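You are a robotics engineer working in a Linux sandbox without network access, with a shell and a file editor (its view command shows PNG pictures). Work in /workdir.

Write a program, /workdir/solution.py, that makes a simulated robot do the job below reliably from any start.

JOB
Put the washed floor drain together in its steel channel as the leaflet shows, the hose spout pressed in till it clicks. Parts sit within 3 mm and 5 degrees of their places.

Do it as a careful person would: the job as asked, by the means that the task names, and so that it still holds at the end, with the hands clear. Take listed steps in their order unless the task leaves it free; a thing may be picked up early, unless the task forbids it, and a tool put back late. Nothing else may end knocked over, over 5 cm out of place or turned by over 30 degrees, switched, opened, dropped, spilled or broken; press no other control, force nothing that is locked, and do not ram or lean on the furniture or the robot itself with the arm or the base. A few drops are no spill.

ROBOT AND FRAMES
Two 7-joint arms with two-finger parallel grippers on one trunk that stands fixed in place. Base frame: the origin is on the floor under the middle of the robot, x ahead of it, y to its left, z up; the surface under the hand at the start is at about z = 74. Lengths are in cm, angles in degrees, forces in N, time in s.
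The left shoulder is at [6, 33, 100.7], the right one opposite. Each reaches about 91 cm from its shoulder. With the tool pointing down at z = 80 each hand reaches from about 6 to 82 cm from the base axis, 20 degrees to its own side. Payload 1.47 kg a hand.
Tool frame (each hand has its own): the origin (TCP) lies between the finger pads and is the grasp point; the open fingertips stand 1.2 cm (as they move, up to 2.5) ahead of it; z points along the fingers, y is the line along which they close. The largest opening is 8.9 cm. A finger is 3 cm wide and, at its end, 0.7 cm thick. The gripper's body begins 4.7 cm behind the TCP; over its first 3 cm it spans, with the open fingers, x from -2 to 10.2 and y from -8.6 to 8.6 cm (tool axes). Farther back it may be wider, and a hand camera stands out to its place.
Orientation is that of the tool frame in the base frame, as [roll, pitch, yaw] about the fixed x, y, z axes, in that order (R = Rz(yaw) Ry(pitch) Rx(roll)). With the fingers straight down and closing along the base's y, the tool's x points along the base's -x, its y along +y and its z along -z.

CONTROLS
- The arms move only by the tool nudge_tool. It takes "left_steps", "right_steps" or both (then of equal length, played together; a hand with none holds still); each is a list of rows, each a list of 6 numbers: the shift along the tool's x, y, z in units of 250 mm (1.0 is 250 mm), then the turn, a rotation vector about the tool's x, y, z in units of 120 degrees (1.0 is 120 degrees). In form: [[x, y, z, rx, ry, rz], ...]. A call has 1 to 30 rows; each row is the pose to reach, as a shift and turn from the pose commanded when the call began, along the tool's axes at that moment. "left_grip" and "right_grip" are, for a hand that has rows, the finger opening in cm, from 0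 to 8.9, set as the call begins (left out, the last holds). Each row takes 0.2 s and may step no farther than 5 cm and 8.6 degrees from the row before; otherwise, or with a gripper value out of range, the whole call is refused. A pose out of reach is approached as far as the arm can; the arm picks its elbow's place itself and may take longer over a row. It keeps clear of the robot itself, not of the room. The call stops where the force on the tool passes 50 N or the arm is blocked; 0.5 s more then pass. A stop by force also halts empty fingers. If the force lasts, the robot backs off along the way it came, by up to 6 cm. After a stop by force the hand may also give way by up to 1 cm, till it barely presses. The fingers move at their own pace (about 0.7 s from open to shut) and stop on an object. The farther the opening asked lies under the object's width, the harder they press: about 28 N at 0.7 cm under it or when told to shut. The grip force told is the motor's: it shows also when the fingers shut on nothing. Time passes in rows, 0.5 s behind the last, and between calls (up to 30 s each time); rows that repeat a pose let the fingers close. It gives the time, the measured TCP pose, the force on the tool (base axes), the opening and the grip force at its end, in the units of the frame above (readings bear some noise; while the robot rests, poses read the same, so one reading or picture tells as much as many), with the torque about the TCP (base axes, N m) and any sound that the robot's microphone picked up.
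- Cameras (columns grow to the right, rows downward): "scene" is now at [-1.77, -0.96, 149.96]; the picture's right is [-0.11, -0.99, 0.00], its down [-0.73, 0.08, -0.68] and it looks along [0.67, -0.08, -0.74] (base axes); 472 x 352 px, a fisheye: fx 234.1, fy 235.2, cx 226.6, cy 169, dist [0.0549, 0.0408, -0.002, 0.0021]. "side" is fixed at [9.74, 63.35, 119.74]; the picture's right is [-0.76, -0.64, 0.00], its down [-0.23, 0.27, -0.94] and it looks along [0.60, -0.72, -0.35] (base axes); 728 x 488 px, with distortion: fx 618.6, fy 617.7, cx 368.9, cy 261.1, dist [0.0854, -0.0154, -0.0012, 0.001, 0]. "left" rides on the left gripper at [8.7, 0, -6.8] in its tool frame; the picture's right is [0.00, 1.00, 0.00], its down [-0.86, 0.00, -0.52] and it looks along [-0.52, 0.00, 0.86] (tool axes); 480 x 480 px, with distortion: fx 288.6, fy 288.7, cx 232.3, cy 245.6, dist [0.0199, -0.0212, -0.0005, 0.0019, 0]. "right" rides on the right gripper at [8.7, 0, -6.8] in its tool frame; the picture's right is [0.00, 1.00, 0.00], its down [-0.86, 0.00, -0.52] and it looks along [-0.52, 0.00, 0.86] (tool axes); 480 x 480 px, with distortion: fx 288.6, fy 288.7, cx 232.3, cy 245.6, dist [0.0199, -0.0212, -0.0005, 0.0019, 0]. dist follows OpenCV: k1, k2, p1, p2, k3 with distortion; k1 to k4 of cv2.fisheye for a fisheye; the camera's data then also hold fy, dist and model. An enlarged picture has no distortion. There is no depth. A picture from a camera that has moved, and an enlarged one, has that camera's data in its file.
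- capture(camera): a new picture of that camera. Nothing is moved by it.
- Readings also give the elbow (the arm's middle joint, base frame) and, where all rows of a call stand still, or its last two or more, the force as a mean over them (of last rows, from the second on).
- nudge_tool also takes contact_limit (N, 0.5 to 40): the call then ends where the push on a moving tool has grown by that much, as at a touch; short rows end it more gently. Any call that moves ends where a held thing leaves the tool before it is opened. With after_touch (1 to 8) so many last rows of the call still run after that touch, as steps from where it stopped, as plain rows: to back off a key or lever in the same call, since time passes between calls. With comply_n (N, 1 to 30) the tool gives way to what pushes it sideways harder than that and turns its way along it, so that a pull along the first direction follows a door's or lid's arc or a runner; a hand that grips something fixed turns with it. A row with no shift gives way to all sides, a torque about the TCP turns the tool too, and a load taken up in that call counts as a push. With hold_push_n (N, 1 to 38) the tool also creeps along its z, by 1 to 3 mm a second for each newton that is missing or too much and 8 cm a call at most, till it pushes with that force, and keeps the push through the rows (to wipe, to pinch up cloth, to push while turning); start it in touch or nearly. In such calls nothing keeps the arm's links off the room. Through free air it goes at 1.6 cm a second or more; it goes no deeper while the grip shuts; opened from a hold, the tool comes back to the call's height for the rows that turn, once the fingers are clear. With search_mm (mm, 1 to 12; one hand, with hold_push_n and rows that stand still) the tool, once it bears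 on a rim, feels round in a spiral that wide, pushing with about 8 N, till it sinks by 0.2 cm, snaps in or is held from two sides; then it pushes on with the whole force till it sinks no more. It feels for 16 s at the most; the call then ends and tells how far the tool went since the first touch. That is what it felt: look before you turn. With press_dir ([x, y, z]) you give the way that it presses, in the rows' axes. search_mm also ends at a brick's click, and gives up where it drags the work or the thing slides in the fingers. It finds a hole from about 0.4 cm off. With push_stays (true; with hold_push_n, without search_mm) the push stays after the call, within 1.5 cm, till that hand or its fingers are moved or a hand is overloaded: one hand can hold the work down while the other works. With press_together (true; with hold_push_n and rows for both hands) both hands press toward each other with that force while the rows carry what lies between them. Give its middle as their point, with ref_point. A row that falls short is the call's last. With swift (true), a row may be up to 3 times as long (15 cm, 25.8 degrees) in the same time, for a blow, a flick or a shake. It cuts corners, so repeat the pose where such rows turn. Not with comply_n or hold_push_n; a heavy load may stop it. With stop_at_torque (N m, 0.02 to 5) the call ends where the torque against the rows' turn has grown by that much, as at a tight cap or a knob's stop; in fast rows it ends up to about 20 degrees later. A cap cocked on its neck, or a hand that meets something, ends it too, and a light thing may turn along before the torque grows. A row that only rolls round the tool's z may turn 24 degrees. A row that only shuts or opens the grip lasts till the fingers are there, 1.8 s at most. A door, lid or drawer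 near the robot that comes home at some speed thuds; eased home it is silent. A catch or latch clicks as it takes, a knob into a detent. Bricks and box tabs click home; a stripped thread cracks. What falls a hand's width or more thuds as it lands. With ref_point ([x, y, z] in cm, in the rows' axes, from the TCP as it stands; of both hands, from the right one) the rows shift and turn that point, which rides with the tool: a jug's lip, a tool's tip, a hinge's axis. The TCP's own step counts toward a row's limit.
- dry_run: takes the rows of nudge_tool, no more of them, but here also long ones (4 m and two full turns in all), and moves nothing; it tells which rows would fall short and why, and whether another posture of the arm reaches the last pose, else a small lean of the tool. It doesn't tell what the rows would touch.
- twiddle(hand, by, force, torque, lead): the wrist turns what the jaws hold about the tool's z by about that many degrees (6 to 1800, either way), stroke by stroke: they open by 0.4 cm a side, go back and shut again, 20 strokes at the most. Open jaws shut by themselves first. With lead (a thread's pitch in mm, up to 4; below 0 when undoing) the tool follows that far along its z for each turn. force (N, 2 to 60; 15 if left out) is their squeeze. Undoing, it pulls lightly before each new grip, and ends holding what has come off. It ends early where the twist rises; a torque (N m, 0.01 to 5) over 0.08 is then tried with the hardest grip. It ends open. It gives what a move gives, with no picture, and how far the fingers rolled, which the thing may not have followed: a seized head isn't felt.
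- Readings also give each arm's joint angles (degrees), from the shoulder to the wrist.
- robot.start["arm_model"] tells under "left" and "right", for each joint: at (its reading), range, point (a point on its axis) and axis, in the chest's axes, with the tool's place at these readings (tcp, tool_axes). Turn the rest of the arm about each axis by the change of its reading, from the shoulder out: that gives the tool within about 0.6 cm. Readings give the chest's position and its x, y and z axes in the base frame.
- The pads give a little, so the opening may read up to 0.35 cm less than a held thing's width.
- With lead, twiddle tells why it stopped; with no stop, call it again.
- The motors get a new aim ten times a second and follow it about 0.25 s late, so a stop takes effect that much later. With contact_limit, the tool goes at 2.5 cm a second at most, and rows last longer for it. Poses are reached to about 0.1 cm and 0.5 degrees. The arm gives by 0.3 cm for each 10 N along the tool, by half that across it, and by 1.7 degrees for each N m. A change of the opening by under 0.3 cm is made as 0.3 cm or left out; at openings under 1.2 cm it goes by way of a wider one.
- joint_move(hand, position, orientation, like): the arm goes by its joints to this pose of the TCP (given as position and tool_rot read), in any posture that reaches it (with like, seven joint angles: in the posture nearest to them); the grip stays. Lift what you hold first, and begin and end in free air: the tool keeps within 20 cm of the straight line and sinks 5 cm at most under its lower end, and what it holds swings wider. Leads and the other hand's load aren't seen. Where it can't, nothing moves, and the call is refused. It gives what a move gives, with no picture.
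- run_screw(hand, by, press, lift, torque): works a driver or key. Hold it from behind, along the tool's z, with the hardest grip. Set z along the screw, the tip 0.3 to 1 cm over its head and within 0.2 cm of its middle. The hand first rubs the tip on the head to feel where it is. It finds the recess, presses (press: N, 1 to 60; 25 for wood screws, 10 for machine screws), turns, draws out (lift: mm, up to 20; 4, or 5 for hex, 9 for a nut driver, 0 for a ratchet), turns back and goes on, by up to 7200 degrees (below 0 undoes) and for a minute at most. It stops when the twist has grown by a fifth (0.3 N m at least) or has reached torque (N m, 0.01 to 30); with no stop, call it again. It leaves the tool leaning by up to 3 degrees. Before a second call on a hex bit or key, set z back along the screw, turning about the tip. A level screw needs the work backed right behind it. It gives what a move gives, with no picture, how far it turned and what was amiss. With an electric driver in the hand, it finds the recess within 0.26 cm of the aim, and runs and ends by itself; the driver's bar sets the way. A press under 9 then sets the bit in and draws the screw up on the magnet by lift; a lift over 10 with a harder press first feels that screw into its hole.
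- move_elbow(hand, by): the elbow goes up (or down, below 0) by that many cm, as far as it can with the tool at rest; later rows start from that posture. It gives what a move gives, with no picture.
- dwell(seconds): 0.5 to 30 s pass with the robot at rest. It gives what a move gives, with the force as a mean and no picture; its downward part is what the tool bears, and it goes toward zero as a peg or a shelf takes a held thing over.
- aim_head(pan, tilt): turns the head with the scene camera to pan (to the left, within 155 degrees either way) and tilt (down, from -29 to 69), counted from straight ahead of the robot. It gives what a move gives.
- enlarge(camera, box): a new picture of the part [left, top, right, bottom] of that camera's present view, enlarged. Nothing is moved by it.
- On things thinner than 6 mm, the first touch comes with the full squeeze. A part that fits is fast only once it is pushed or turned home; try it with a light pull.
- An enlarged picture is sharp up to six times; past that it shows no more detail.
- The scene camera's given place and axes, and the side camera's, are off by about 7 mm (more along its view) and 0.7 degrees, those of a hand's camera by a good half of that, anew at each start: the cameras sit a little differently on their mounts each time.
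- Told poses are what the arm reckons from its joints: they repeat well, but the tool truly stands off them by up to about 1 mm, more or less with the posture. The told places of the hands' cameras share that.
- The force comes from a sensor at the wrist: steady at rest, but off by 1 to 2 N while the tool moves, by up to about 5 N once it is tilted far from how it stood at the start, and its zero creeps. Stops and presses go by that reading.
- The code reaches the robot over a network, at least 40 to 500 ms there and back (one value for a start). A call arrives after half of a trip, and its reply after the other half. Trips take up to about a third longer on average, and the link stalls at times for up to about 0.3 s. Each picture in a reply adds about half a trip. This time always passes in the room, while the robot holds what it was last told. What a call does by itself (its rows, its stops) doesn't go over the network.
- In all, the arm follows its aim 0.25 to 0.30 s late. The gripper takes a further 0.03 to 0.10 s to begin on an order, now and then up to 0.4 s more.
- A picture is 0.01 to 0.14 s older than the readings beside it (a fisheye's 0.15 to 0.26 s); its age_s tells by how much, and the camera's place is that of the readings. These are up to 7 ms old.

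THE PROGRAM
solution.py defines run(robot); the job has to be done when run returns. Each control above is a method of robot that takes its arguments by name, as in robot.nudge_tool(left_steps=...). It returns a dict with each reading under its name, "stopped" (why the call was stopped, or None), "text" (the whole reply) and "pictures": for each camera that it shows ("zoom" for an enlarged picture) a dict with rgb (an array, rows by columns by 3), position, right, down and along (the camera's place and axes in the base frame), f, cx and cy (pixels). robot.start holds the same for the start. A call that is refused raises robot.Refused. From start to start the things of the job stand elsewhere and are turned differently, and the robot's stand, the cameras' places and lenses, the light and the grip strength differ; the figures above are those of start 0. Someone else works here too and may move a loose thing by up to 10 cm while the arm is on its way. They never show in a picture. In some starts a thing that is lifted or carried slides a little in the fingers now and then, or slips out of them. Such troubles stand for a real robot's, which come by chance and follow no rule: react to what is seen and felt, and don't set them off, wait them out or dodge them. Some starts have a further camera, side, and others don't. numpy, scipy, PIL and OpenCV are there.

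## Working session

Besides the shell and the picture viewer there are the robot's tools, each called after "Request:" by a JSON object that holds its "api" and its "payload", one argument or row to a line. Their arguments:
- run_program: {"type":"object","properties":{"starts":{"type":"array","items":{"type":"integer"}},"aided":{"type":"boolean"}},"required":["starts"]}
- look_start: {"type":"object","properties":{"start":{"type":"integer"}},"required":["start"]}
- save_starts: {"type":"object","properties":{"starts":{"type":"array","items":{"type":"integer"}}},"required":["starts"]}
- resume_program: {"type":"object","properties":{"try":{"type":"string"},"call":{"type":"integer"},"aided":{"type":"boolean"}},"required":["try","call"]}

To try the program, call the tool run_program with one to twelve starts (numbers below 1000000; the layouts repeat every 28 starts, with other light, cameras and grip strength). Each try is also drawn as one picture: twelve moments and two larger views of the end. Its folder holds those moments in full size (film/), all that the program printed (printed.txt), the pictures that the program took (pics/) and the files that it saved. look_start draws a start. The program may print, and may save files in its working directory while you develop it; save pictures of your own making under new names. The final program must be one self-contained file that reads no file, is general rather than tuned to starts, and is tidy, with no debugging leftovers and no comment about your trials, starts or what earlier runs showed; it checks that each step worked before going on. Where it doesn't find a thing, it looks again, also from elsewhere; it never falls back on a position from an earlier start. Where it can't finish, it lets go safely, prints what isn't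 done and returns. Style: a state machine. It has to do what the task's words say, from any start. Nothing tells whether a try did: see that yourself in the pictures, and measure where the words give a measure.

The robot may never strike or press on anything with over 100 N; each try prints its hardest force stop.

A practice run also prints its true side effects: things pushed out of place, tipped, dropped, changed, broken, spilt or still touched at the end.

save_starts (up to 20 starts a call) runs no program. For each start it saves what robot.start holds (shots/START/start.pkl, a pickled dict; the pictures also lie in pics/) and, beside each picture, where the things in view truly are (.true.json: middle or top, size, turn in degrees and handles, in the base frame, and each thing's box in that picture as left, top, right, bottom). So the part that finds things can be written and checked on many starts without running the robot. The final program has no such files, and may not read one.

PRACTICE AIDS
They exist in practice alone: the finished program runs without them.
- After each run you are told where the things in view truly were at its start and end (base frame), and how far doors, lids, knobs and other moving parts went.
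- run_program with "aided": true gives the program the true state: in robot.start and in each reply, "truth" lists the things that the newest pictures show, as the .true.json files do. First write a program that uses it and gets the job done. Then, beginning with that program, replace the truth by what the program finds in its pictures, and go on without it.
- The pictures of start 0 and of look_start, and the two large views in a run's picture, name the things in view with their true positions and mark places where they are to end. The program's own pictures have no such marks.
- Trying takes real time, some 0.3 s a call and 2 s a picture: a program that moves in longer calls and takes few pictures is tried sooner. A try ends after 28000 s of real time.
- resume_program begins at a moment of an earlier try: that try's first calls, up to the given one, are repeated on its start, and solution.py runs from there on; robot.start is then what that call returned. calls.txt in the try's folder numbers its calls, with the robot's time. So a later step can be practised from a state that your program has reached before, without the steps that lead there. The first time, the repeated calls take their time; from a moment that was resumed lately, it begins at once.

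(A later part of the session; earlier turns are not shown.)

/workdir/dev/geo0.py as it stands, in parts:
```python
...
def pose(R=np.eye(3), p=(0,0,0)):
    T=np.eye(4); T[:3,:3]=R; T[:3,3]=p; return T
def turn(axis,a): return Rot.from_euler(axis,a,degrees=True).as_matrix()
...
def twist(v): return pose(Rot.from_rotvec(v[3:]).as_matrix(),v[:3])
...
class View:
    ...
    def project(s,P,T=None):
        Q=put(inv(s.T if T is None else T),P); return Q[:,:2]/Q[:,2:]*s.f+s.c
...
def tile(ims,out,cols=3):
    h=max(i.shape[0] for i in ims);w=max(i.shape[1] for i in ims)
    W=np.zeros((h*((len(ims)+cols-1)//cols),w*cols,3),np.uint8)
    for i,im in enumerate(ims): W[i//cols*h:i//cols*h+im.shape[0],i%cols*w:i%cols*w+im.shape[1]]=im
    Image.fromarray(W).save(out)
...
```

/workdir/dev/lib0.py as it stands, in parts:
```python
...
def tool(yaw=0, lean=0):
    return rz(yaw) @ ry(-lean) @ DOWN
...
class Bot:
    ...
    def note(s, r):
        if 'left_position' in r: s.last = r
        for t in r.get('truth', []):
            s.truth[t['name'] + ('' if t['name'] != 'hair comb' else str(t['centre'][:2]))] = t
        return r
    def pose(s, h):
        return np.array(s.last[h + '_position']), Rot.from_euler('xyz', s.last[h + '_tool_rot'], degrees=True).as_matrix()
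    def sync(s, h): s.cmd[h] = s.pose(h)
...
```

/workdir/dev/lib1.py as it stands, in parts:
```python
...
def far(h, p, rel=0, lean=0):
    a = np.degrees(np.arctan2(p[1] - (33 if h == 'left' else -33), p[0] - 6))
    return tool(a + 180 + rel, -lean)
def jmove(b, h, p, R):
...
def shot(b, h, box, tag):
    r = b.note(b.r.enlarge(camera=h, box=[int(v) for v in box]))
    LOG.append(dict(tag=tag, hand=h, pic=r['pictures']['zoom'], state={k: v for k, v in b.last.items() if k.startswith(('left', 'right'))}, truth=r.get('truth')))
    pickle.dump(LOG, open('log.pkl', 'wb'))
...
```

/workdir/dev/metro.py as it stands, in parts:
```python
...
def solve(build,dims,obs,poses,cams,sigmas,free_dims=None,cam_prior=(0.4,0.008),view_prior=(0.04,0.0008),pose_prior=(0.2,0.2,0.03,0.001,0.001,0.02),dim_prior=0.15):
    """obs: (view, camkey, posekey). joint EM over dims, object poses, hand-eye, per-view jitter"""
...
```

Request:
{"api": "run_program", "payload": {
  "starts": [0],
  "aided": true
}}

```text
start 0: the program ran to its end; ended at 160 s after 137 calls; force stops 0; side effects: none; picture: runs/005_start0/film.png
truly, at the start (base frame, cm): drain channel middle [55.0, -0.3, 79.3], turned 141.0 degrees; drain seal middle [75.3, -4.8, 75.2], turned -83.0 degrees; odour trap middle [59.4, 25.2, 76.7], turned -47.0 degrees; dip tube middle [76.5, 21.2, 76.4], turned 9.0 degrees; hair basket middle [66.4, 34.6, 75.4], turned -97.0 degrees; hair comb middle [50.9, -21.4, 75.1], turned -28.0 degrees; hair comb middle [62.9, -26.1, 75.1], turned -4.0 degrees; drain grate middle [89.7, -29.2, 75.0], turned 1.0 degrees; hose spout middle [60.8, -49.0, 75.8], turned 135.0 degrees
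truly, at the end (base frame, cm): drain channel middle [55.0, -0.3, 79.3], turned 141.0 degrees; drain seal middle [75.3, -4.8, 75.2], turned -83.0 degrees; odour trap middle [59.4, 25.2, 76.7], turned -47.0 degrees; dip tube middle [76.5, 21.2, 76.4], turned 9.0 degrees; hair basket middle [66.4, 34.6, 75.4], turned -97.0 degrees; hair comb middle [50.9, -21.4, 75.1], turned -28.0 degrees; hair comb middle [62.9, -26.1, 75.1], turned -4.0 degrees; drain grate middle [89.7, -29.2, 75.0], turned 1.0 degrees; hose spout middle [60.8, -49.0, 75.8], turned 135.0 degrees
 -0. 111.  -0.  46.   0.] [36.6, -8.1, -2.3, 111.2, -0.4, 46.0, 0.3]
jm 44.6 None [-0.01  0.07 -0.05] [-22. -50.  -0. 144.  -0.  65.   0.] [-22.3, -49.6, -0.4, 144.3, 0.0, 65.4, 0.0]
no ik left [36 40 92]
jm 63.2 None [-0.01  0.    0.01] [-22. -50.  -0. 144.  -0.  65.   0.] [-22.2, -49.7, -0.3, 144.3, -0.1, 65.5, 0.0]
jm 65.1 None [-0.02  0.04 -0.02] [ 34.  -5.   0. 128.  -0.  26.   0.] [30.9, -4.7, 2.8, 127.5, 0.1, 26.4, -0.2]
jm 68.2 None [-0.01  0.    0.01] [ 34. -18.   0. 161.   0. -18.  -0.] [34.6, -18.2, 0.2, 160.8, 3.5, -17.5, -2.8]
jm 72.0 None [-0.01  0.03 -0.08] [ 24.  18.   3.  89.  20.  69. -84.] [24.5, 17.8, 2.0, 89.3, 20.1, 69.6, -84.0]
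jm 75.2 None [ 0.   -0.01  0.02] [  39.   13.    0.   92.    0.   75. -130.] [35.5, 12.9, 3.6, 91.8, -0.7, 75.4, -129.4]
jm 78.8 None [0.04 0.   0.01] [ 38.  29.   0.  75.  -0.  77. -56.] [37.9, 28.9, -0.7, 74.5, 0.5, 76.7, -56.3]
jm 82.1 None [ 0.03 -0.02  0.05] [34. 18.  0. 96.  0. 57.  0.] [33.5, 17.7, 0.1, 95.8, 0.3, 56.5, -0.3]
jm 86.0 None [-0.   -0.02 -0.06] [ 44.  18.  -3.  89. -20.  69.  84.] [46.4, 17.8, -6.3, 89.5, -18.6, 69.1, 82.7]
jm 89.0 None [-0.03 -0.03  0.02] [ 29.  13.  -0.  92.   0.  75. 130.] [30.5, 12.6, -2.1, 92.3, 0.5, 75.0, 129.8]
jm 92.5 None [0.03 0.01 0.01] [36. 21. -1. 87. -9. 67. 64.] [35.1, 20.9, 0.2, 86.9, -9.5, 67.9, 64.8]
jm 96.0 None [-0.02 -0.05  0.02] [ 34.  -9.   0. 112.  -0.  46.   0.] [29.8, -9.1, 3.6, 112.3, 1.1, 45.6, -1.0]
jm 99.4 None [-0.04  0.   -0.04] [-22. -50.   0. 144.   0.  65.  -0.] [-22.2, -49.9, -0.1, 144.6, -0.2, 65.2, 0.2]
no ik right [ 36 -35  92]
jm 117.9 None [-0.04  0.   -0.03] [-22. -50.   0. 144.   0.  65.  -0.] [-22.2, -49.9, -0.2, 144.6, -0.2, 65.2, 0.2]
jm 119.2 None [ 0.05  0.03 -0.02] [-19. -37.   0. 126.   0.  71.  -0.] [-20.4, -37.1, 0.7, 126.0, 0.4, 71.4, -0.3]
jm 123.1 None [ 0.   -0.01  0.01] [ 53.  38.  -0. 135.   0. -78.   0.] [109.1, 72.9, -69.1, 135.9, 4.0, -75.9, 63.6]
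jm 125.2 None [-0.03  0.01 -0.01] [ 33. -46.   0. 136.   0.  58.   0.] [32.6, -45.6, 0.6, 136.3, 0.7, 58.3, -0.5]
jm 139.8 None [-0.02 -0.05  0.05] [-19. -37.   0. 126.   0.  71.  -0.] [-18.9, -37.2, -0.3, 126.0, -0.5, 71.4, 0.4]
jm 143.7 None [ 0.    0.02 -0.01] [ 53.  38.  -0. 135.   0. -78. -90.] [52.7, 37.9, -0.1, 135.2, 0.1, -78.2, -89.7]
jm 145.5 None [-0.    0.   -0.03] [ 33. -46.   0. 136.   0.  58.   0.] [32.7, -45.6, 0.6, 136.3, 0.5, 58.3, -0.3]
jm 159.9 None [ 0.   -0.08 -0.01] [-19. -37.   0. 126.   0.  71.  -0.] [-18.7, -37.5, -0.5, 126.4, -0.5, 70.9, 0.5]
```

```bash
cd /workdir/dev; cat > m4.py <<'EOF'
from m1 import *
L5=pickle.load(open('/workdir/runs/005_start0/log.pkl','rb'))
CH=dict(X=15,Y=6,H=10.65,z0=7.05,zf=7.45,rs=4.8,zs=5.25,rh=2.45,ch=.15,zb=.75,t=.15,w=.4,zc=10.35,xl=13.75,zl=9.9,xc=8.8,gap=.745,rw=.3,yr=5.1,zr0=9.35,zr1=9.6)
if __name__=='__main__':
    print([(i,e['tag'],e['hand'][0],e['state']['left_width' if e['tag']=='gripper' else e['hand']+'_width']) for i,e in enumerate(L5) if e['tag']!='channel'])
    out={}
    for h,c0 in (('left',[-.28,.33,.08,-.004,.002,.012]),('right',[-.74,0,.4,0,.003,-.007])):
        cams={h:np.array(c0)}
        obs=[(View(e['pic']),h,'c') for e in L5 if e['tag']=='channel' and e['hand']==h]
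        poses={'c':pose(turn('z',140.8),[54.95,-.28,74])}
        solve(channel,CH,obs,poses,cams,[.15,.1,.1,.07,.05,.04,.03,.03,.02,.02,.02],free_dims=[],pose_prior=(0.2,0.2,0.2,0.003,0.003,0.02))
        out[h]=cams[h]
    pickle.dump(out,open('cams0.pkl','wb'))
    tile([L5[i]['pic']['rgb'] for i,e in enumerate(L5) if e['tag']=='gripper' and i not in (45,51,44,50)]+[L5[i]['pic']['rgb'] for i in (10,12,17,19)],'/workdir/pics/s.png',4)
EOF
python3 m4.py | grep -v "^{'X"
```

```text
[(10, 'own', 'l', 8.88), (11, 'own', 'l', 7.21), (12, 'own', 'l', 5.8), (13, 'ownz', 'l', 5.8), (14, 'own', 'l', 4.2), (15, 'ownz', 'l', 4.2), (16, 'own', 'l', 2.81), (17, 'ownz', 'l', 2.81), (18, 'own', 'l', 1.4), (19, 'ownz', 'l', 1.4), (20, 'own', 'l', 0.0), (21, 'ownz', 'l', 0.0), (32, 'own', 'r', 8.88), (33, 'own', 'r', 7.21), (34, 'own', 'r', 5.8), (35, 'ownz', 'r', 5.8), (36, 'own', 'r', 4.2), (37, 'ownz', 'r', 4.2), (38, 'own', 'r', 2.81), (39, 'ownz', 'r', 2.81), (40, 'own', 'r', 1.4), (41, 'ownz', 'r', 1.4), (42, 'own', 'r', 0.0), (43, 'ownz', 'r', 0.0), (44, 'gripper', 'r', 8.88), (45, 'gripper', 'r', 8.88), (46, 'gripper', 'r', 5.8), (47, 'gripper', 'r', 2.81), (48, 'gripper', 'r', 0.0), (49, 'gripper', 'r', 0.0), (50, 'gripper', 'r', 8.88), (51, 'gripper', 'r', 8.88), (52, 'gripper', 'r', 5.8), (53, 'gripper', 'r', 2.81), (54, 'gripper', 'r', 0.0), (55, 'gripper', 'r', 0.0)]
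scores [0.522 0.499 0.49  0.523 0.609 0.626 0.473 0.505 0.618 0.522]
{'left': array([-0.276,  0.37 ,  0.084, -0.003,  0.002,  0.011])}
jitter [0.007 0.007 0.012 0.    0.    0.   ]
c [54.923 -0.242 74.043] [  0.027  -0.058 140.849]
scores [0.488 0.492 0.529 0.496 0.629 0.655 0.531 0.551 0.653 0.528]
{'right': array([-0.511,  0.096,  0.816,  0.003, -0.006, -0.002])}
jitter [0.013 0.012 0.012 0.    0.    0.   ]
c [54.979 -0.32  73.986] [  0.051  -0.03  140.836]
```

View /workdir/pics/s.png

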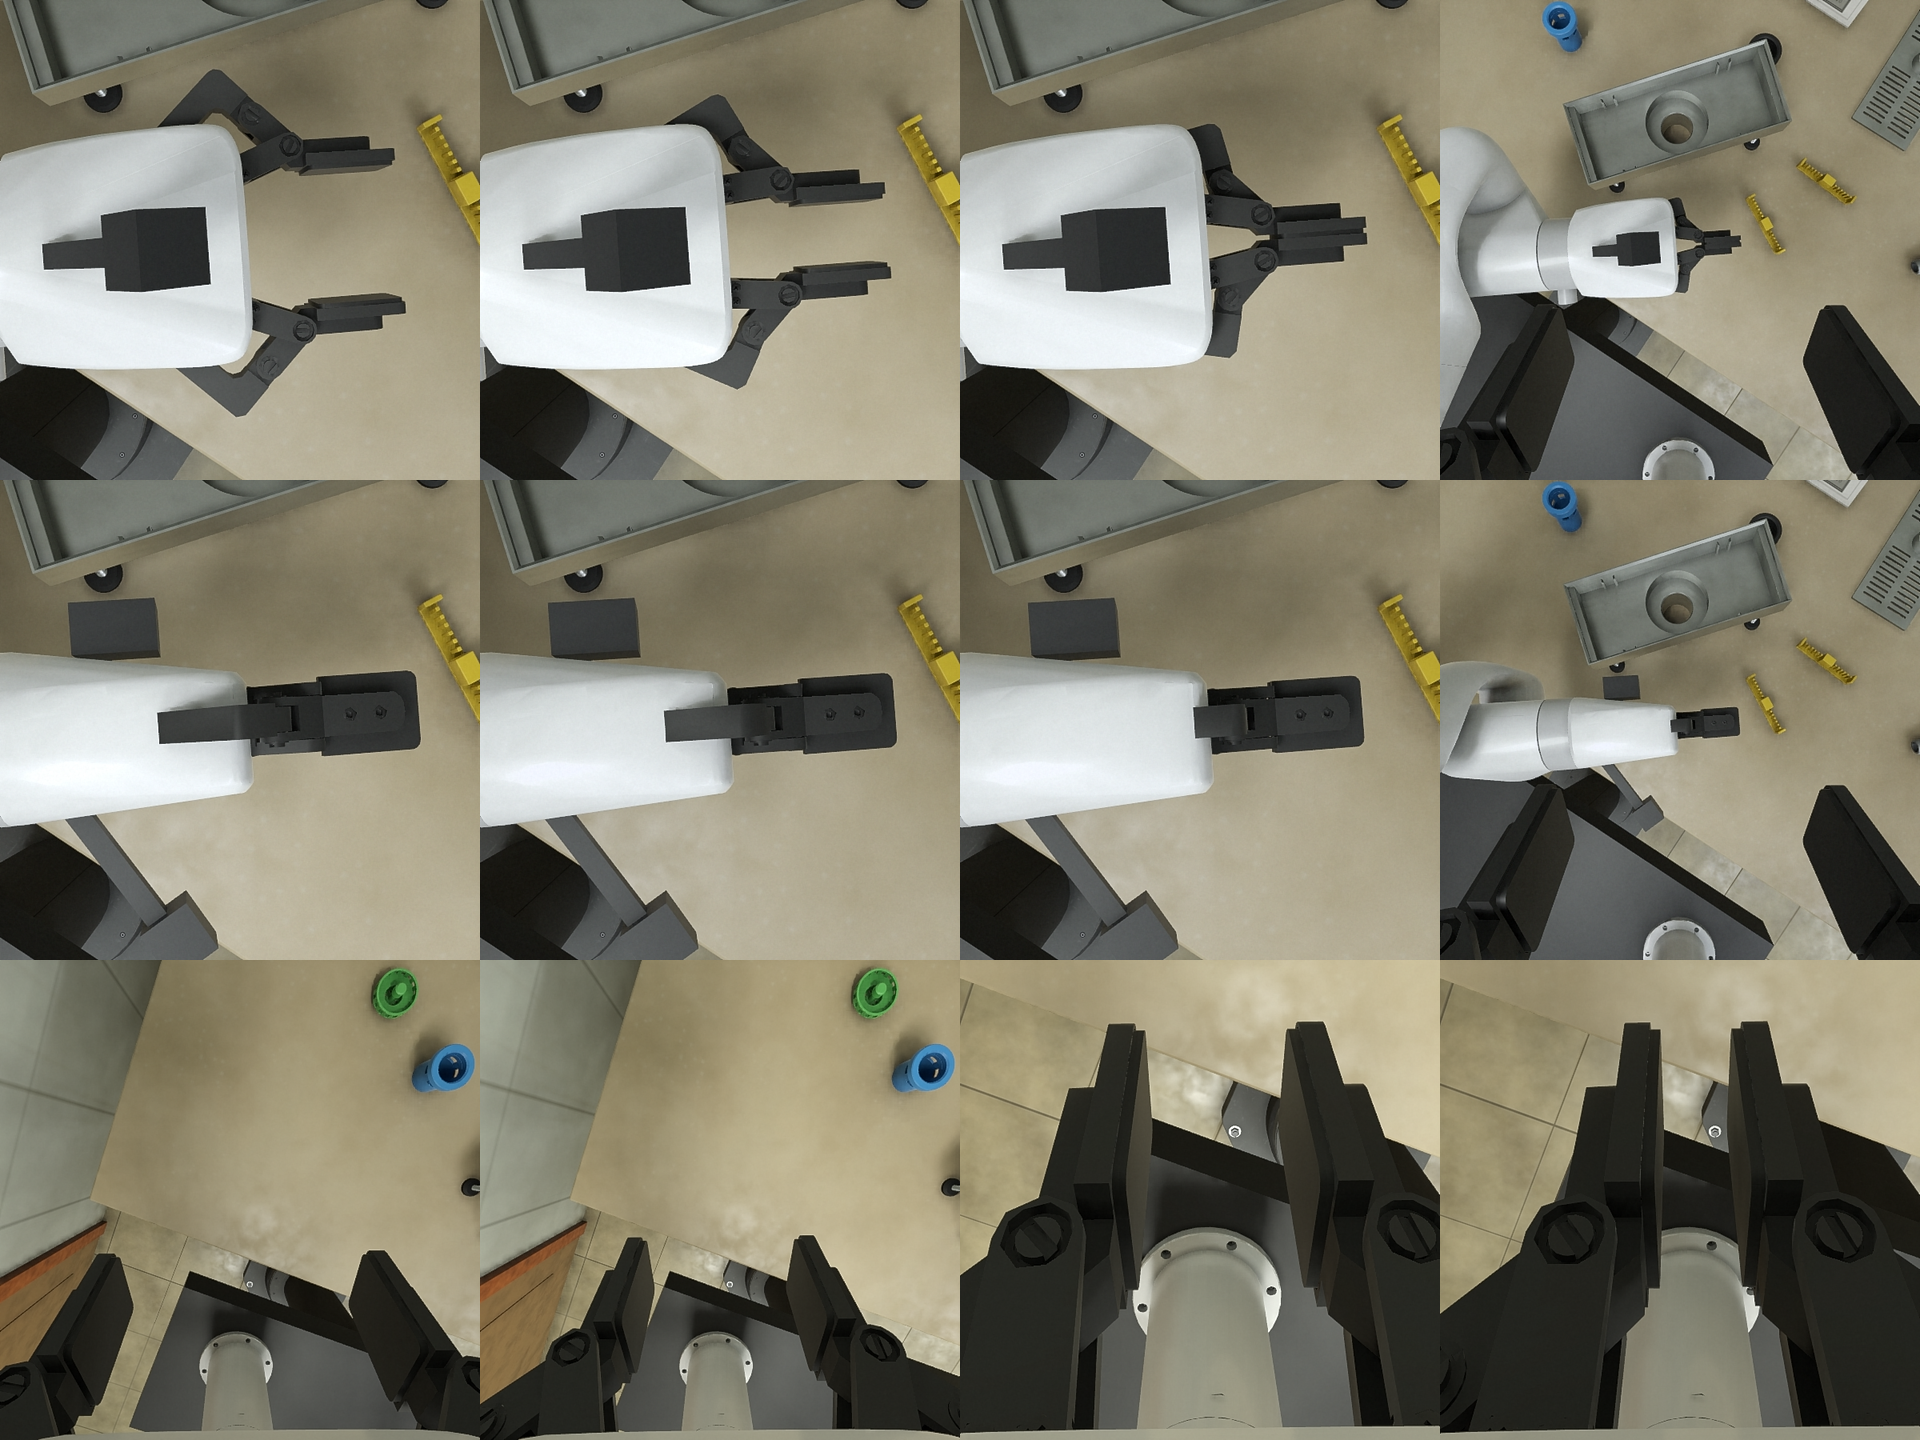

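```bash
cd /workdir/dev; cat > m5.py <<'EOF'
from m4 import *
cams=pickle.load(open('cams0.pkl','rb'))
def toolT(st,h): return pose(Rot.from_euler('xyz',st[h+'_tool_rot'],degrees=True).as_matrix(),st[h+'_position'])
def rectify(i,plane,off,z=(-12,4),w=(-9,9),k=32):
    e=L5[i]; v=View(e['pic']); v.T=v.told@twist(cams['right']); T=toolT(e['state'],'left')
    Z,Wv=np.meshgrid(np.arange(z[0],z[1],1/k),np.arange(w[0],w[1],1/k))
    P=np.c_[np.full(Z.size,off),Wv.ravel(),Z.ravel()] if plane=='x' else np.c_[Wv.ravel(),np.full(Z.size,off),Z.ravel()]
    px=v.project(put(T,P)).astype(np.float32).reshape(*Z.shape,2)
    im=cv2.remap(v.rgb,px[...,0],px[...,1],cv2.INTER_CUBIC); im=(255*(im/255.)**.55).astype(np.uint8)
    ov=im.copy()
    for a in range(z[0],z[1]):
        cv2.line(ov,((a-z[0])*k,0),((a-z[0])*k,9999),(255,0,0) if a%5==0 else (0,255,255),1)
        if a%2==0: cv2.putText(im,str(a),((a-z[0])*k+1,12),0,.4,(255,0,255));cv2.putText(ov,str(a),((a-z[0])*k+1,12),0,.4,(255,0,255))
    for a in range(w[0],w[1]):
        cv2.line(ov,(0,(a-w[0])*k),(9999,(a-w[0])*k),(255,0,0) if a%5==0 else (0,255,255),1)
        if a%2==0: cv2.putText(im,str(a),(1,(a-w[0])*k+11),0,.4,(255,0,255));cv2.putText(ov,str(a),(1,(a-w[0])*k+11),0,.4,(255,0,255))
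    return cv2.addWeighted(im,.7,ov,.3,0)
tile([rectify(45,'x',.8),rectify(46,'x',.8),rectify(48,'x',.8),rectify(54,'y',-.6,w=(-7,11)),rectify(55,'y',-2,z=(-30,2),w=(-18,18),k=16),rectify(49,'x',1.5,z=(-30,2),w=(-18,18),k=16)],'/workdir/pics/s.png',3)
EOF
python3 m5.py
```

```text
(no output)
```

View /workdir/pics/s.png

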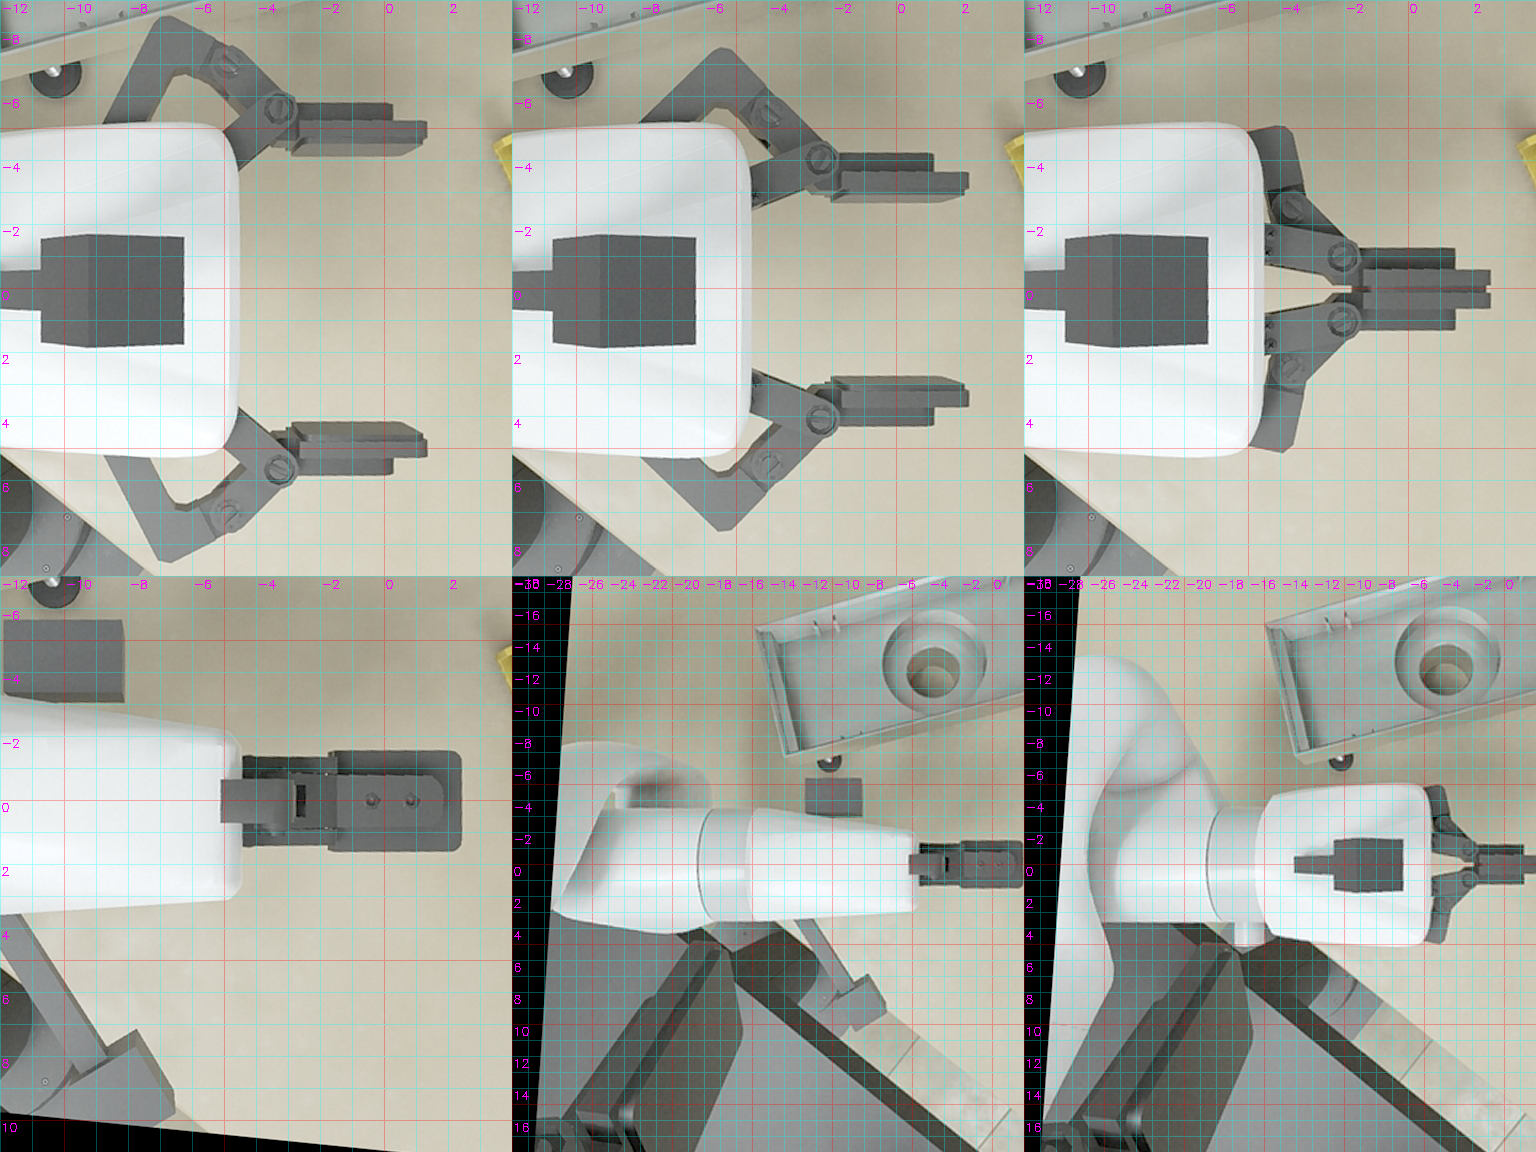

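```bash
cd /workdir
cat > dev/e4.py <<'EOF'
def run(robot):
    b = Bot(robot)
    park = {'right': [30, -50, 108], 'left': [30, 50, 108]}
    for h, p in park.items():
        jmove(b, h, p, far(h, p, 0, 20))
    for h, s in (('left', 1), ('right', -1)):
        p = [50, 20 * s, 112]
        jmove(b, h, p, tool(180, -42))
        shot(b, h, [0, 0, 480, 480], 'survey')
        if h == 'left':
            p = [58, 3, 106]
            jmove(b, h, p, far(h, p, 0, 31))
            shot(b, h, [0, 0, 480, 480], 'mid')
        jmove(b, h, park[h], far(h, park[h], 0, 20))
    robot.aim_head(pan=0, tilt=48)
    shot(b, 'scene', [100, 75, 355, 265], 'scene')
EOF
cat dev/lib0.py dev/lib1.py dev/e4.py | sed "s/    print('jm'.*//" > solution.py
```

```text
(no output)
```

Request:
{"api": "run_program", "payload": {
  "starts": [1,2,3,4,5,6,7,8,9,10,12,13],
  "aided": true
}}

```text
start 1: the program ran to its end; ended at 19 s after 12 calls; force stops 0; side effects: none; picture: runs/006_start1/film.png
truly, at the start (base frame, cm): drain channel middle [51.3, -1.6, 79.3], turned -37.0 degrees; drain seal middle [72.1, 32.5, 75.2], turned 116.0 degrees; odour trap middle [57.5, 29.3, 76.7], turned 149.0 degrees; dip tube middle [75.3, 20.1, 76.4], turned -83.0 degrees; hair basket middle [74.6, 7.1, 75.4], turned -91.0 degrees; hair comb middle [51.8, -40.6, 75.1], turned 136.0 degrees; hair comb middle [47.7, -19.8, 75.1], turned 103.0 degrees; drain grate middle [85.5, -40.4, 75.0], turned 118.0 degrees; hose spout middle [47.6, -31.5, 75.8], turned 9.0 degrees
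truly, at the end (base frame, cm): drain channel middle [51.3, -1.6, 79.3], turned -37.0 degrees; drain seal middle [72.1, 32.5, 75.2], turned 116.0 degrees; odour trap middle [57.5, 29.3, 76.7], turned 149.0 degrees; dip tube middle [75.3, 20.1, 76.4], turned -83.0 degrees; hair basket middle [74.6, 7.1, 75.4], turned -91.0 degrees; hair comb middle [51.8, -40.6, 75.1], turned 136.0 degrees; hair comb middle [47.7, -19.8, 75.1], turned 103.0 degrees; drain grate middle [85.5, -40.4, 75.0], turned 118.0 degrees; hose spout middle [47.6, -31.5, 75.8], turned 9.0 degrees

start 2: the program ran to its end; ended at 20 s after 12 calls; force stops 0; side effects: none; picture: runs/006_start2/film.png
truly, at the start (base frame, cm): drain channel middle [48.6, 14.0, 79.3], turned -1.0 degrees; drain seal middle [71.3, 13.9, 75.2], turned -170.0 degrees; odour trap middle [54.1, 25.7, 76.7], turned -132.0 degrees; dip tube middle [66.3, 41.4, 76.4], turned -8.0 degrees; hair basket middle [69.5, 28.2, 75.4], turned 172.0 degrees; hair comb middle [76.8, 0.0, 75.1], turned -6.0 degrees; hair comb middle [52.1, -2.5, 75.1], turned 91.0 degrees; drain grate middle [89.3, -9.9, 75.0], turned -90.0 degrees; hose spout middle [55.1, -23.9, 75.8], turned -155.0 degrees
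truly, at the end (base frame, cm): drain channel middle [48.6, 14.0, 79.3], turned -1.0 degrees; drain seal middle [71.3, 13.9, 75.2], turned -170.0 degrees; odour trap middle [54.1, 25.7, 76.7], turned -132.0 degrees; dip tube middle [66.3, 41.4, 76.4], turned -8.0 degrees; hair basket middle [69.5, 28.2, 75.4], turned 172.0 degrees; hair comb middle [76.8, 0.0, 75.1], turned -6.0 degrees; hair comb middle [52.1, -2.5, 75.1], turned 91.0 degrees; drain grate middle [89.3, -9.9, 75.0], turned -90.0 degrees; hose spout middle [55.1, -23.9, 75.8], turned -155.0 degrees

start 3: the program ran to its end; ended at 19 s after 12 calls; force stops 0; side effects: none; picture: runs/006_start3/film.png
truly, at the start (base frame, cm): drain channel middle [53.8, 5.3, 79.3], turned -82.0 degrees; drain seal middle [73.5, 2.0, 75.2], turned -59.0 degrees; odour trap middle [51.1, 33.8, 76.7], turned -82.0 degrees; dip tube middle [73.9, 40.6, 76.4], turned -90.0 degrees; hair basket middle [71.0, 30.5, 75.4], turned 67.0 degrees; hair comb middle [58.0, -27.4, 75.1], turned -21.0 degrees; hair comb middle [43.4, -36.7, 75.1], turned -167.0 degrees; drain grate middle [76.8, -36.8, 75.0], turned -82.0 degrees; hose spout middle [63.6, -43.2, 75.8], turned 95.0 degrees
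truly, at the end (base frame, cm): drain channel middle [53.8, 5.3, 79.3], turned -82.0 degrees; drain seal middle [73.5, 2.0, 75.2], turned -59.0 degrees; odour trap middle [51.1, 33.8, 76.7], turned -82.0 degrees; dip tube middle [73.9, 40.6, 76.4], turned -90.0 degrees; hair basket middle [71.0, 30.5, 75.4], turned 67.0 degrees; hair comb middle [58.0, -27.4, 75.1], turned -21.0 degrees; hair comb middle [43.4, -36.7, 75.1], turned -167.0 degrees; drain grate middle [76.8, -36.8, 75.0], turned -82.0 degrees; hose spout middle [63.6, -43.2, 75.8], turned 95.0 degrees

start 4: the program ran to its end; ended at 18 s after 12 calls; force stops 0; side effects: none; picture: runs/006_start4/film.png
truly, at the start (base frame, cm): drain channel middle [51.4, -8.9, 79.3], turned -145.0 degrees; drain seal middle [53.5, 10.8, 75.2], turned -4.0 degrees; odour trap middle [72.5, 8.7, 76.7], turned 5.0 degrees; dip tube middle [65.4, 8.9, 76.4], turned 179.0 degrees; hair basket middle [52.9, 21.7, 75.4], turned 143.0 degrees; hair comb middle [42.3, -26.1, 75.1], turned -80.0 degrees; hair comb middle [78.6, -1.3, 75.1], turned -24.0 degrees; drain grate middle [75.2, -38.5, 75.0], turned -88.0 degrees; hose spout middle [59.6, -29.8, 75.8], turned 115.0 degrees
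truly, at the end (base frame, cm): drain channel middle [51.4, -8.9, 79.3], turned -145.0 degrees; drain seal middle [53.5, 10.8, 75.2], turned -4.0 degrees; odour trap middle [72.5, 8.7, 76.7], turned 5.0 degrees; dip tube middle [65.4, 8.9, 76.4], turned 179.0 degrees; hair basket middle [52.9, 21.7, 75.4], turned 143.0 degrees; hair comb middle [42.3, -26.1, 75.1], turned -80.0 degrees; hair comb middle [78.6, -1.3, 75.1], turned -24.0 degrees; drain grate middle [75.2, -38.5, 75.0], turned -88.0 degrees; hose spout middle [59.6, -29.8, 75.8], turned 115.0 degrees

start 5: the program ran to its end; ended at 20 s after 12 calls; force stops 0; side effects: none; picture: runs/006_start5/film.png
truly, at the start (base frame, cm): drain channel middle [49.5, 11.2, 79.3], turned -67.0 degrees; drain seal middle [69.1, 0.6, 75.2], turned -27.0 degrees; odour trap middle [69.7, 16.6, 76.7], turned -130.0 degrees; dip tube middle [65.8, 40.2, 76.4], turned 77.0 degrees; hair basket middle [75.6, 30.1, 75.4], turned -147.0 degrees; hair comb middle [66.1, -15.2, 75.1], turned 59.0 degrees; hair comb middle [76.2, -37.5, 75.1], turned 24.0 degrees; drain grate middle [88.1, -31.0, 75.0], turned 94.0 degrees; hose spout middle [41.0, -33.3, 75.8], turned -178.0 degrees
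truly, at the end (base frame, cm): drain channel middle [49.5, 11.2, 79.3], turned -67.0 degrees; drain seal middle [69.1, 0.6, 75.2], turned -27.0 degrees; odour trap middle [69.7, 16.6, 76.7], turned -130.0 degrees; dip tube middle [65.8, 40.2, 76.4], turned 77.0 degrees; hair basket middle [75.6, 30.1, 75.4], turned -147.0 degrees; hair comb middle [66.1, -15.2, 75.1], turned 59.0 degrees; hair comb middle [76.2, -37.5, 75.1], turned 24.0 degrees; drain grate middle [88.1, -31.0, 75.0], turned 94.0 degrees; hose spout middle [41.0, -33.3, 75.8], turned -178.0 degrees

start 6: the program ran to its end; ended at 18 s after 12 calls; force stops 0; side effects: none; picture: runs/006_start6/film.png
truly, at the start (base frame, cm): drain channel middle [49.1, 11.7, 79.3], turned -5.0 degrees; drain seal middle [46.7, 26.8, 75.2], turned -129.0 degrees; odour trap middle [74.8, 47.6, 76.7], turned 14.0 degrees; dip tube middle [47.7, 42.3, 76.4], turned 73.0 degrees; hair basket middle [74.9, 16.4, 75.4], turned 48.0 degrees; hair comb middle [45.3, -6.4, 75.1], turned 140.0 degrees; hair comb middle [72.8, 0.5, 75.1], turned -176.0 degrees; drain grate middle [77.5, -16.5, 75.0], turned 9.0 degrees; hose spout middle [63.3, -29.5, 75.8], turned 126.0 degrees
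truly, at the end (base frame, cm): drain channel middle [49.1, 11.7, 79.3], turned -5.0 degrees; drain seal middle [46.7, 26.8, 75.2], turned -129.0 degrees; odour trap middle [74.8, 47.6, 76.7], turned 14.0 degrees; dip tube middle [47.7, 42.3, 76.4], turned 73.0 degrees; hair basket middle [74.9, 16.4, 75.4], turned 48.0 degrees; hair comb middle [45.3, -6.4, 75.1], turned 140.0 degrees; hair comb middle [72.8, 0.5, 75.1], turned -176.0 degrees; drain grate middle [77.5, -16.5, 75.0], turned 9.0 degrees; hose spout middle [63.3, -29.5, 75.8], turned 126.0 degrees

start 7: the program ran to its end; ended at 22 s after 12 calls; force stops 0; side effects: none; picture: runs/006_start7/film.png
truly, at the start (base frame, cm): drain channel middle [61.7, 3.8, 79.3], turned -91.0 degrees; drain seal middle [48.9, 9.4, 75.2], turned 105.0 degrees; odour trap middle [73.2, 30.1, 76.7], turned -139.0 degrees; dip tube middle [64.2, 45.8, 76.4], turned 146.0 degrees; hair basket middle [74.3, 20.7, 75.4], turned 82.0 degrees; hair comb middle [53.3, -17.1, 75.1], turned 94.0 degrees; hair comb middle [45.3, -4.6, 75.1], turned -164.0 degrees; drain grate middle [82.9, -29.5, 75.0], turned -86.0 degrees; hose spout middle [56.3, -26.9, 75.8], turned 108.0 degrees
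truly, at the end (base frame, cm): drain channel middle [61.7, 3.8, 79.3], turned -91.0 degrees; drain seal middle [48.9, 9.4, 75.2], turned 105.0 degrees; odour trap middle [73.2, 30.1, 76.7], turned -139.0 degrees; dip tube middle [64.2, 45.8, 76.4], turned 146.0 degrees; hair basket middle [74.3, 20.7, 75.4], turned 82.0 degrees; hair comb middle [53.3, -17.1, 75.1], turned 94.0 degrees; hair comb middle [45.3, -4.6, 75.1], turned -164.0 degrees; drain grate middle [82.9, -29.5, 75.0], turned -86.0 degrees; hose spout middle [56.3, -26.9, 75.8], turned 108.0 degrees

start 8: the program ran to its end; ended at 22 s after 12 calls; force stops 0; side effects: none; picture: runs/006_start8/film.png
truly, at the start (base frame, cm): drain channel middle [64.3, -6.5, 79.3], turned -153.0 degrees; drain seal middle [57.7, 12.1, 75.2], turned 127.0 degrees; odour trap middle [62.7, 24.1, 76.7], turned 22.0 degrees; dip tube middle [47.8, 28.4, 76.4], turned 96.0 degrees; hair basket middle [75.0, 14.3, 75.4], turned 2.0 degrees; hair comb middle [64.5, -31.4, 75.1], turned 6.0 degrees; hair comb middle [44.4, -30.7, 75.1], turned -75.0 degrees; drain grate middle [84.2, -37.3, 75.0], turned -143.0 degrees; hose spout middle [48.2, -24.5, 75.8], turned -98.0 degrees
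truly, at the end (base frame, cm): drain channel middle [64.3, -6.5, 79.3], turned -153.0 degrees; drain seal middle [57.7, 12.1, 75.2], turned 127.0 degrees; odour trap middle [62.7, 24.1, 76.7], turned 22.0 degrees; dip tube middle [47.8, 28.4, 76.4], turned 96.0 degrees; hair basket middle [75.0, 14.3, 75.4], turned 2.0 degrees; hair comb middle [64.5, -31.4, 75.1], turned 6.0 degrees; hair comb middle [44.4, -30.7, 75.1], turned -75.0 degrees; drain grate middle [84.2, -37.3, 75.0], turned -143.0 degrees; hose spout middle [48.2, -24.5, 75.8], turned -98.0 degrees

start 9: the program ran to its end; ended at 19 s after 12 calls; force stops 0; side effects: none; picture: runs/006_start9/film.png
truly, at the start (base frame, cm): drain channel middle [53.2, 15.9, 79.3], turned -95.0 degrees; drain seal middle [65.1, 47.9, 75.2], turned 133.0 degrees; odour trap middle [73.6, 20.7, 76.7], turned -75.0 degrees; dip tube middle [60.5, 38.7, 76.4], turned 13.0 degrees; hair basket middle [72.0, 12.1, 75.4], turned 136.0 degrees; hair comb middle [66.2, -5.2, 75.1], turned -110.0 degrees; hair comb middle [64.0, -19.7, 75.1], turned -10.0 degrees; drain grate middle [82.7, -18.1, 75.0], turned -85.0 degrees; hose spout middle [54.4, -20.2, 75.8], turned 99.0 degrees
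truly, at the end (base frame, cm): drain channel middle [53.2, 15.9, 79.3], turned -95.0 degrees; drain seal middle [65.1, 47.9, 75.2], turned 133.0 degrees; odour trap middle [73.6, 20.7, 76.7], turned -75.0 degrees; dip tube middle [60.5, 38.7, 76.4], turned 13.0 degrees; hair basket middle [72.0, 12.1, 75.4], turned 136.0 degrees; hair comb middle [66.2, -5.2, 75.1], turned -110.0 degrees; hair comb middle [64.0, -19.7, 75.1], turned -10.0 degrees; drain grate middle [82.7, -18.1, 75.0], turned -85.0 degrees; hose spout middle [54.4, -20.2, 75.8], turned 99.0 degrees

start 10: the program ran to its end; ended at 19 s after 12 calls; force stops 0; side effects: none; picture: runs/006_start10/film.png
truly, at the start (base frame, cm): drain channel middle [49.3, 10.6, 79.3], turned 6.0 degrees; drain seal middle [70.1, 3.2, 75.2], turned -93.0 degrees; odour trap middle [70.6, 19.6, 76.7], turned 72.0 degrees; dip tube middle [55.5, 35.9, 76.4], turned 155.0 degrees; hair basket middle [50.6, 25.1, 75.4], turned 153.0 degrees; hair comb middle [60.9, -7.9, 75.1], turned -6.0 degrees; hair comb middle [47.9, -20.9, 75.1], turned -32.0 degrees; drain grate middle [85.5, -23.8, 75.0], turned 2.0 degrees; hose spout middle [71.6, -9.9, 75.8], turned 22.0 degrees
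truly, at the end (base frame, cm): drain channel middle [49.3, 10.6, 79.3], turned 6.0 degrees; drain seal middle [70.1, 3.2, 75.2], turned -93.0 degrees; odour trap middle [70.6, 19.6, 76.7], turned 72.0 degrees; dip tube middle [55.5, 35.9, 76.4], turned 155.0 degrees; hair basket middle [50.6, 25.1, 75.4], turned 153.0 degrees; hair comb middle [60.9, -7.9, 75.1], turned -6.0 degrees; hair comb middle [47.9, -20.9, 75.1], turned -32.0 degrees; drain grate middle [85.5, -23.8, 75.0], turned 2.0 degrees; hose spout middle [71.6, -9.9, 75.8], turned 22.0 degrees

start 12: the program ran to its end; ended at 21 s after 12 calls; force stops 0; side effects: none; picture: runs/006_start12/film.png
truly, at the start (base frame, cm): drain channel middle [62.5, -4.7, 79.3], turned 152.0 degrees; drain seal middle [57.0, 16.8, 75.2], turned 0.0 degrees; odour trap middle [76.1, 15.1, 76.7], turned 48.0 degrees; dip tube middle [62.9, 34.2, 76.4], turned -172.0 degrees; hair basket middle [66.8, 12.8, 75.4], turned 78.0 degrees; hair comb middle [62.5, -47.2, 75.1], turned 16.0 degrees; hair comb middle [69.3, -24.3, 75.1], turned 21.0 degrees; drain grate middle [86.0, -44.7, 75.0], turned -69.0 degrees; hose spout middle [68.5, -37.6, 75.8], turned -176.0 degrees
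truly, at the end (base frame, cm): drain channel middle [62.5, -4.7, 79.3], turned 152.0 degrees; drain seal middle [57.0, 16.8, 75.2], turned 0.0 degrees; odour trap middle [76.1, 15.1, 76.7], turned 48.0 degrees; dip tube middle [62.9, 34.2, 76.4], turned -172.0 degrees; hair basket middle [66.8, 12.8, 75.4], turned 78.0 degrees; hair comb middle [62.5, -47.2, 75.1], turned 16.0 degrees; hair comb middle [69.3, -24.3, 75.1], turned 21.0 degrees; drain grate middle [86.0, -44.7, 75.0], turned -69.0 degrees; hose spout middle [68.5, -37.6, 75.8], turned -176.0 degrees

start 13: the program ran to its end; ended at 19 s after 12 calls; force stops 0; side effects: none; picture: runs/006_start13/film.png
truly, at the start (base frame, cm): drain channel middle [52.7, -2.9, 79.3], turned 142.0 degrees; drain seal middle [79.7, 1.7, 75.2], turned 137.0 degrees; odour trap middle [73.7, 14.3, 76.7], turned -47.0 degrees; dip tube middle [80.8, 29.4, 76.4], turned -48.0 degrees; hair basket middle [62.6, 16.8, 75.4], turned -22.0 degrees; hair comb middle [66.0, -24.0, 75.1], turned 171.0 degrees; hair comb middle [74.8, -39.8, 75.1], turned 176.0 degrees; drain grate middle [88.3, -36.5, 75.0], turned -81.0 degrees; hose spout middle [69.2, -37.1, 75.8], turned -58.0 degrees
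truly, at the end (base frame, cm): drain channel middle [52.7, -2.9, 79.3], turned 142.0 degrees; drain seal middle [79.7, 1.7, 75.2], turned 137.0 degrees; odour trap middle [73.7, 14.3, 76.7], turned -47.0 degrees; dip tube middle [80.8, 29.4, 76.4], turned -48.0 degrees; hair basket middle [62.6, 16.8, 75.4], turned -22.0 degrees; hair comb middle [66.0, -24.0, 75.1], turned 171.0 degrees; hair comb middle [74.8, -39.8, 75.1], turned 176.0 degrees; drain grate middle [88.3, -36.5, 75.0], turned -81.0 degrees; hose spout middle [69.2, -37.1, 75.8], turned -58.0 degrees
```

```bash
cd /workdir/dev
cat > s1.py <<'EOF'
from geo0 import *
np.set_printoptions(precision=2,suppress=True,linewidth=170)
ims=[]
for s in (1,2,3,4,5,6,7,8,9,10,12,13):
    L=pickle.load(open(f'/workdir/runs/006_start{s}/log.pkl','rb'))
    lf=[t for e in L for t in e['truth'] if 'leaf' in t['name']]
    if lf: print(s,lf[0])
    if s in (2,6,7,12): ims+=[e['pic']['rgb'] for e in L]
print({k:v for k,v in L[3]['pic'].items() if k!='rgb'})
print([t for e in pickle.load(open('/workdir/runs/004_start0/log.pkl','rb')) for t in e['truth'] if 'leaf' in t['name']][:1])
tile([cv2.resize(i,None,fx=.9,fy=.9,interpolation=cv2.INTER_AREA) for i in ims],'/workdir/pics/s.png',4)
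EOF
python3 s1.py
```

```text
1 {'name': 'floor drain leaflet', 'centre': [93.5, 2.1, 87.3], 'size': [42.0, 19.3, 26.5], 'yaw': -88.0, 'tilt': 0, 'foot_top_z': [74.0, 100.5]}
3 {'name': 'floor drain leaflet', 'centre': [92.4, 11.7, 87.3], 'size': [42.0, 19.3, 26.5], 'yaw': -91.0, 'tilt': 0, 'foot_top_z': [74.0, 100.5]}
4 {'name': 'floor drain leaflet', 'centre': [93.9, 0.0, 87.3], 'size': [42.0, 19.3, 26.5], 'yaw': -90.0, 'tilt': 0, 'foot_top_z': [74.0, 100.5]}
5 {'name': 'floor drain leaflet', 'centre': [91.9, 19.9, 87.3], 'size': [42.0, 19.3, 26.5], 'yaw': -92.0, 'tilt': 0, 'foot_top_z': [74.0, 100.5]}
7 {'name': 'floor drain leaflet', 'centre': [93.2, 13.2, 87.3], 'size': [42.0, 19.3, 26.5], 'yaw': -93.0, 'tilt': 0, 'foot_top_z': [74.0, 100.5]}
8 {'name': 'floor drain leaflet', 'centre': [93.9, 0.0, 87.3], 'size': [42.0, 19.3, 26.5], 'yaw': -90.0, 'tilt': 0, 'foot_top_z': [74.0, 100.5]}
10 {'name': 'floor drain leaflet', 'centre': [88.9, 9.1, 87.3], 'size': [42.0, 19.3, 26.5], 'yaw': -94.0, 'tilt': 0, 'foot_top_z': [74.0, 100.5]}
12 {'name': 'floor drain leaflet', 'centre': [92.5, -1.9, 87.3], 'size': [42.0, 19.3, 26.5], 'yaw': -92.0, 'tilt': 0, 'foot_top_z': [74.0, 100.5]}
{'position': array([ -1.77,   0.01, 149.89]), 'right': array([ 0., -1.,  0.]), 'down': array([-0.74, -0.  , -0.67]), 'along': array([ 0.67,  0.  , -0.74]), 'f': 380.2, 'cx': 233.8, 'cy': 233.7, 'age_s': 0.216}
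[{'name': 'floor drain leaflet', 'centre': [97.7, 6.3, 87.3], 'size': [42.0, 19.3, 26.5], 'yaw': -90.0, 'tilt': 0, 'foot_top_z': [74.0, 100.5]}]
```

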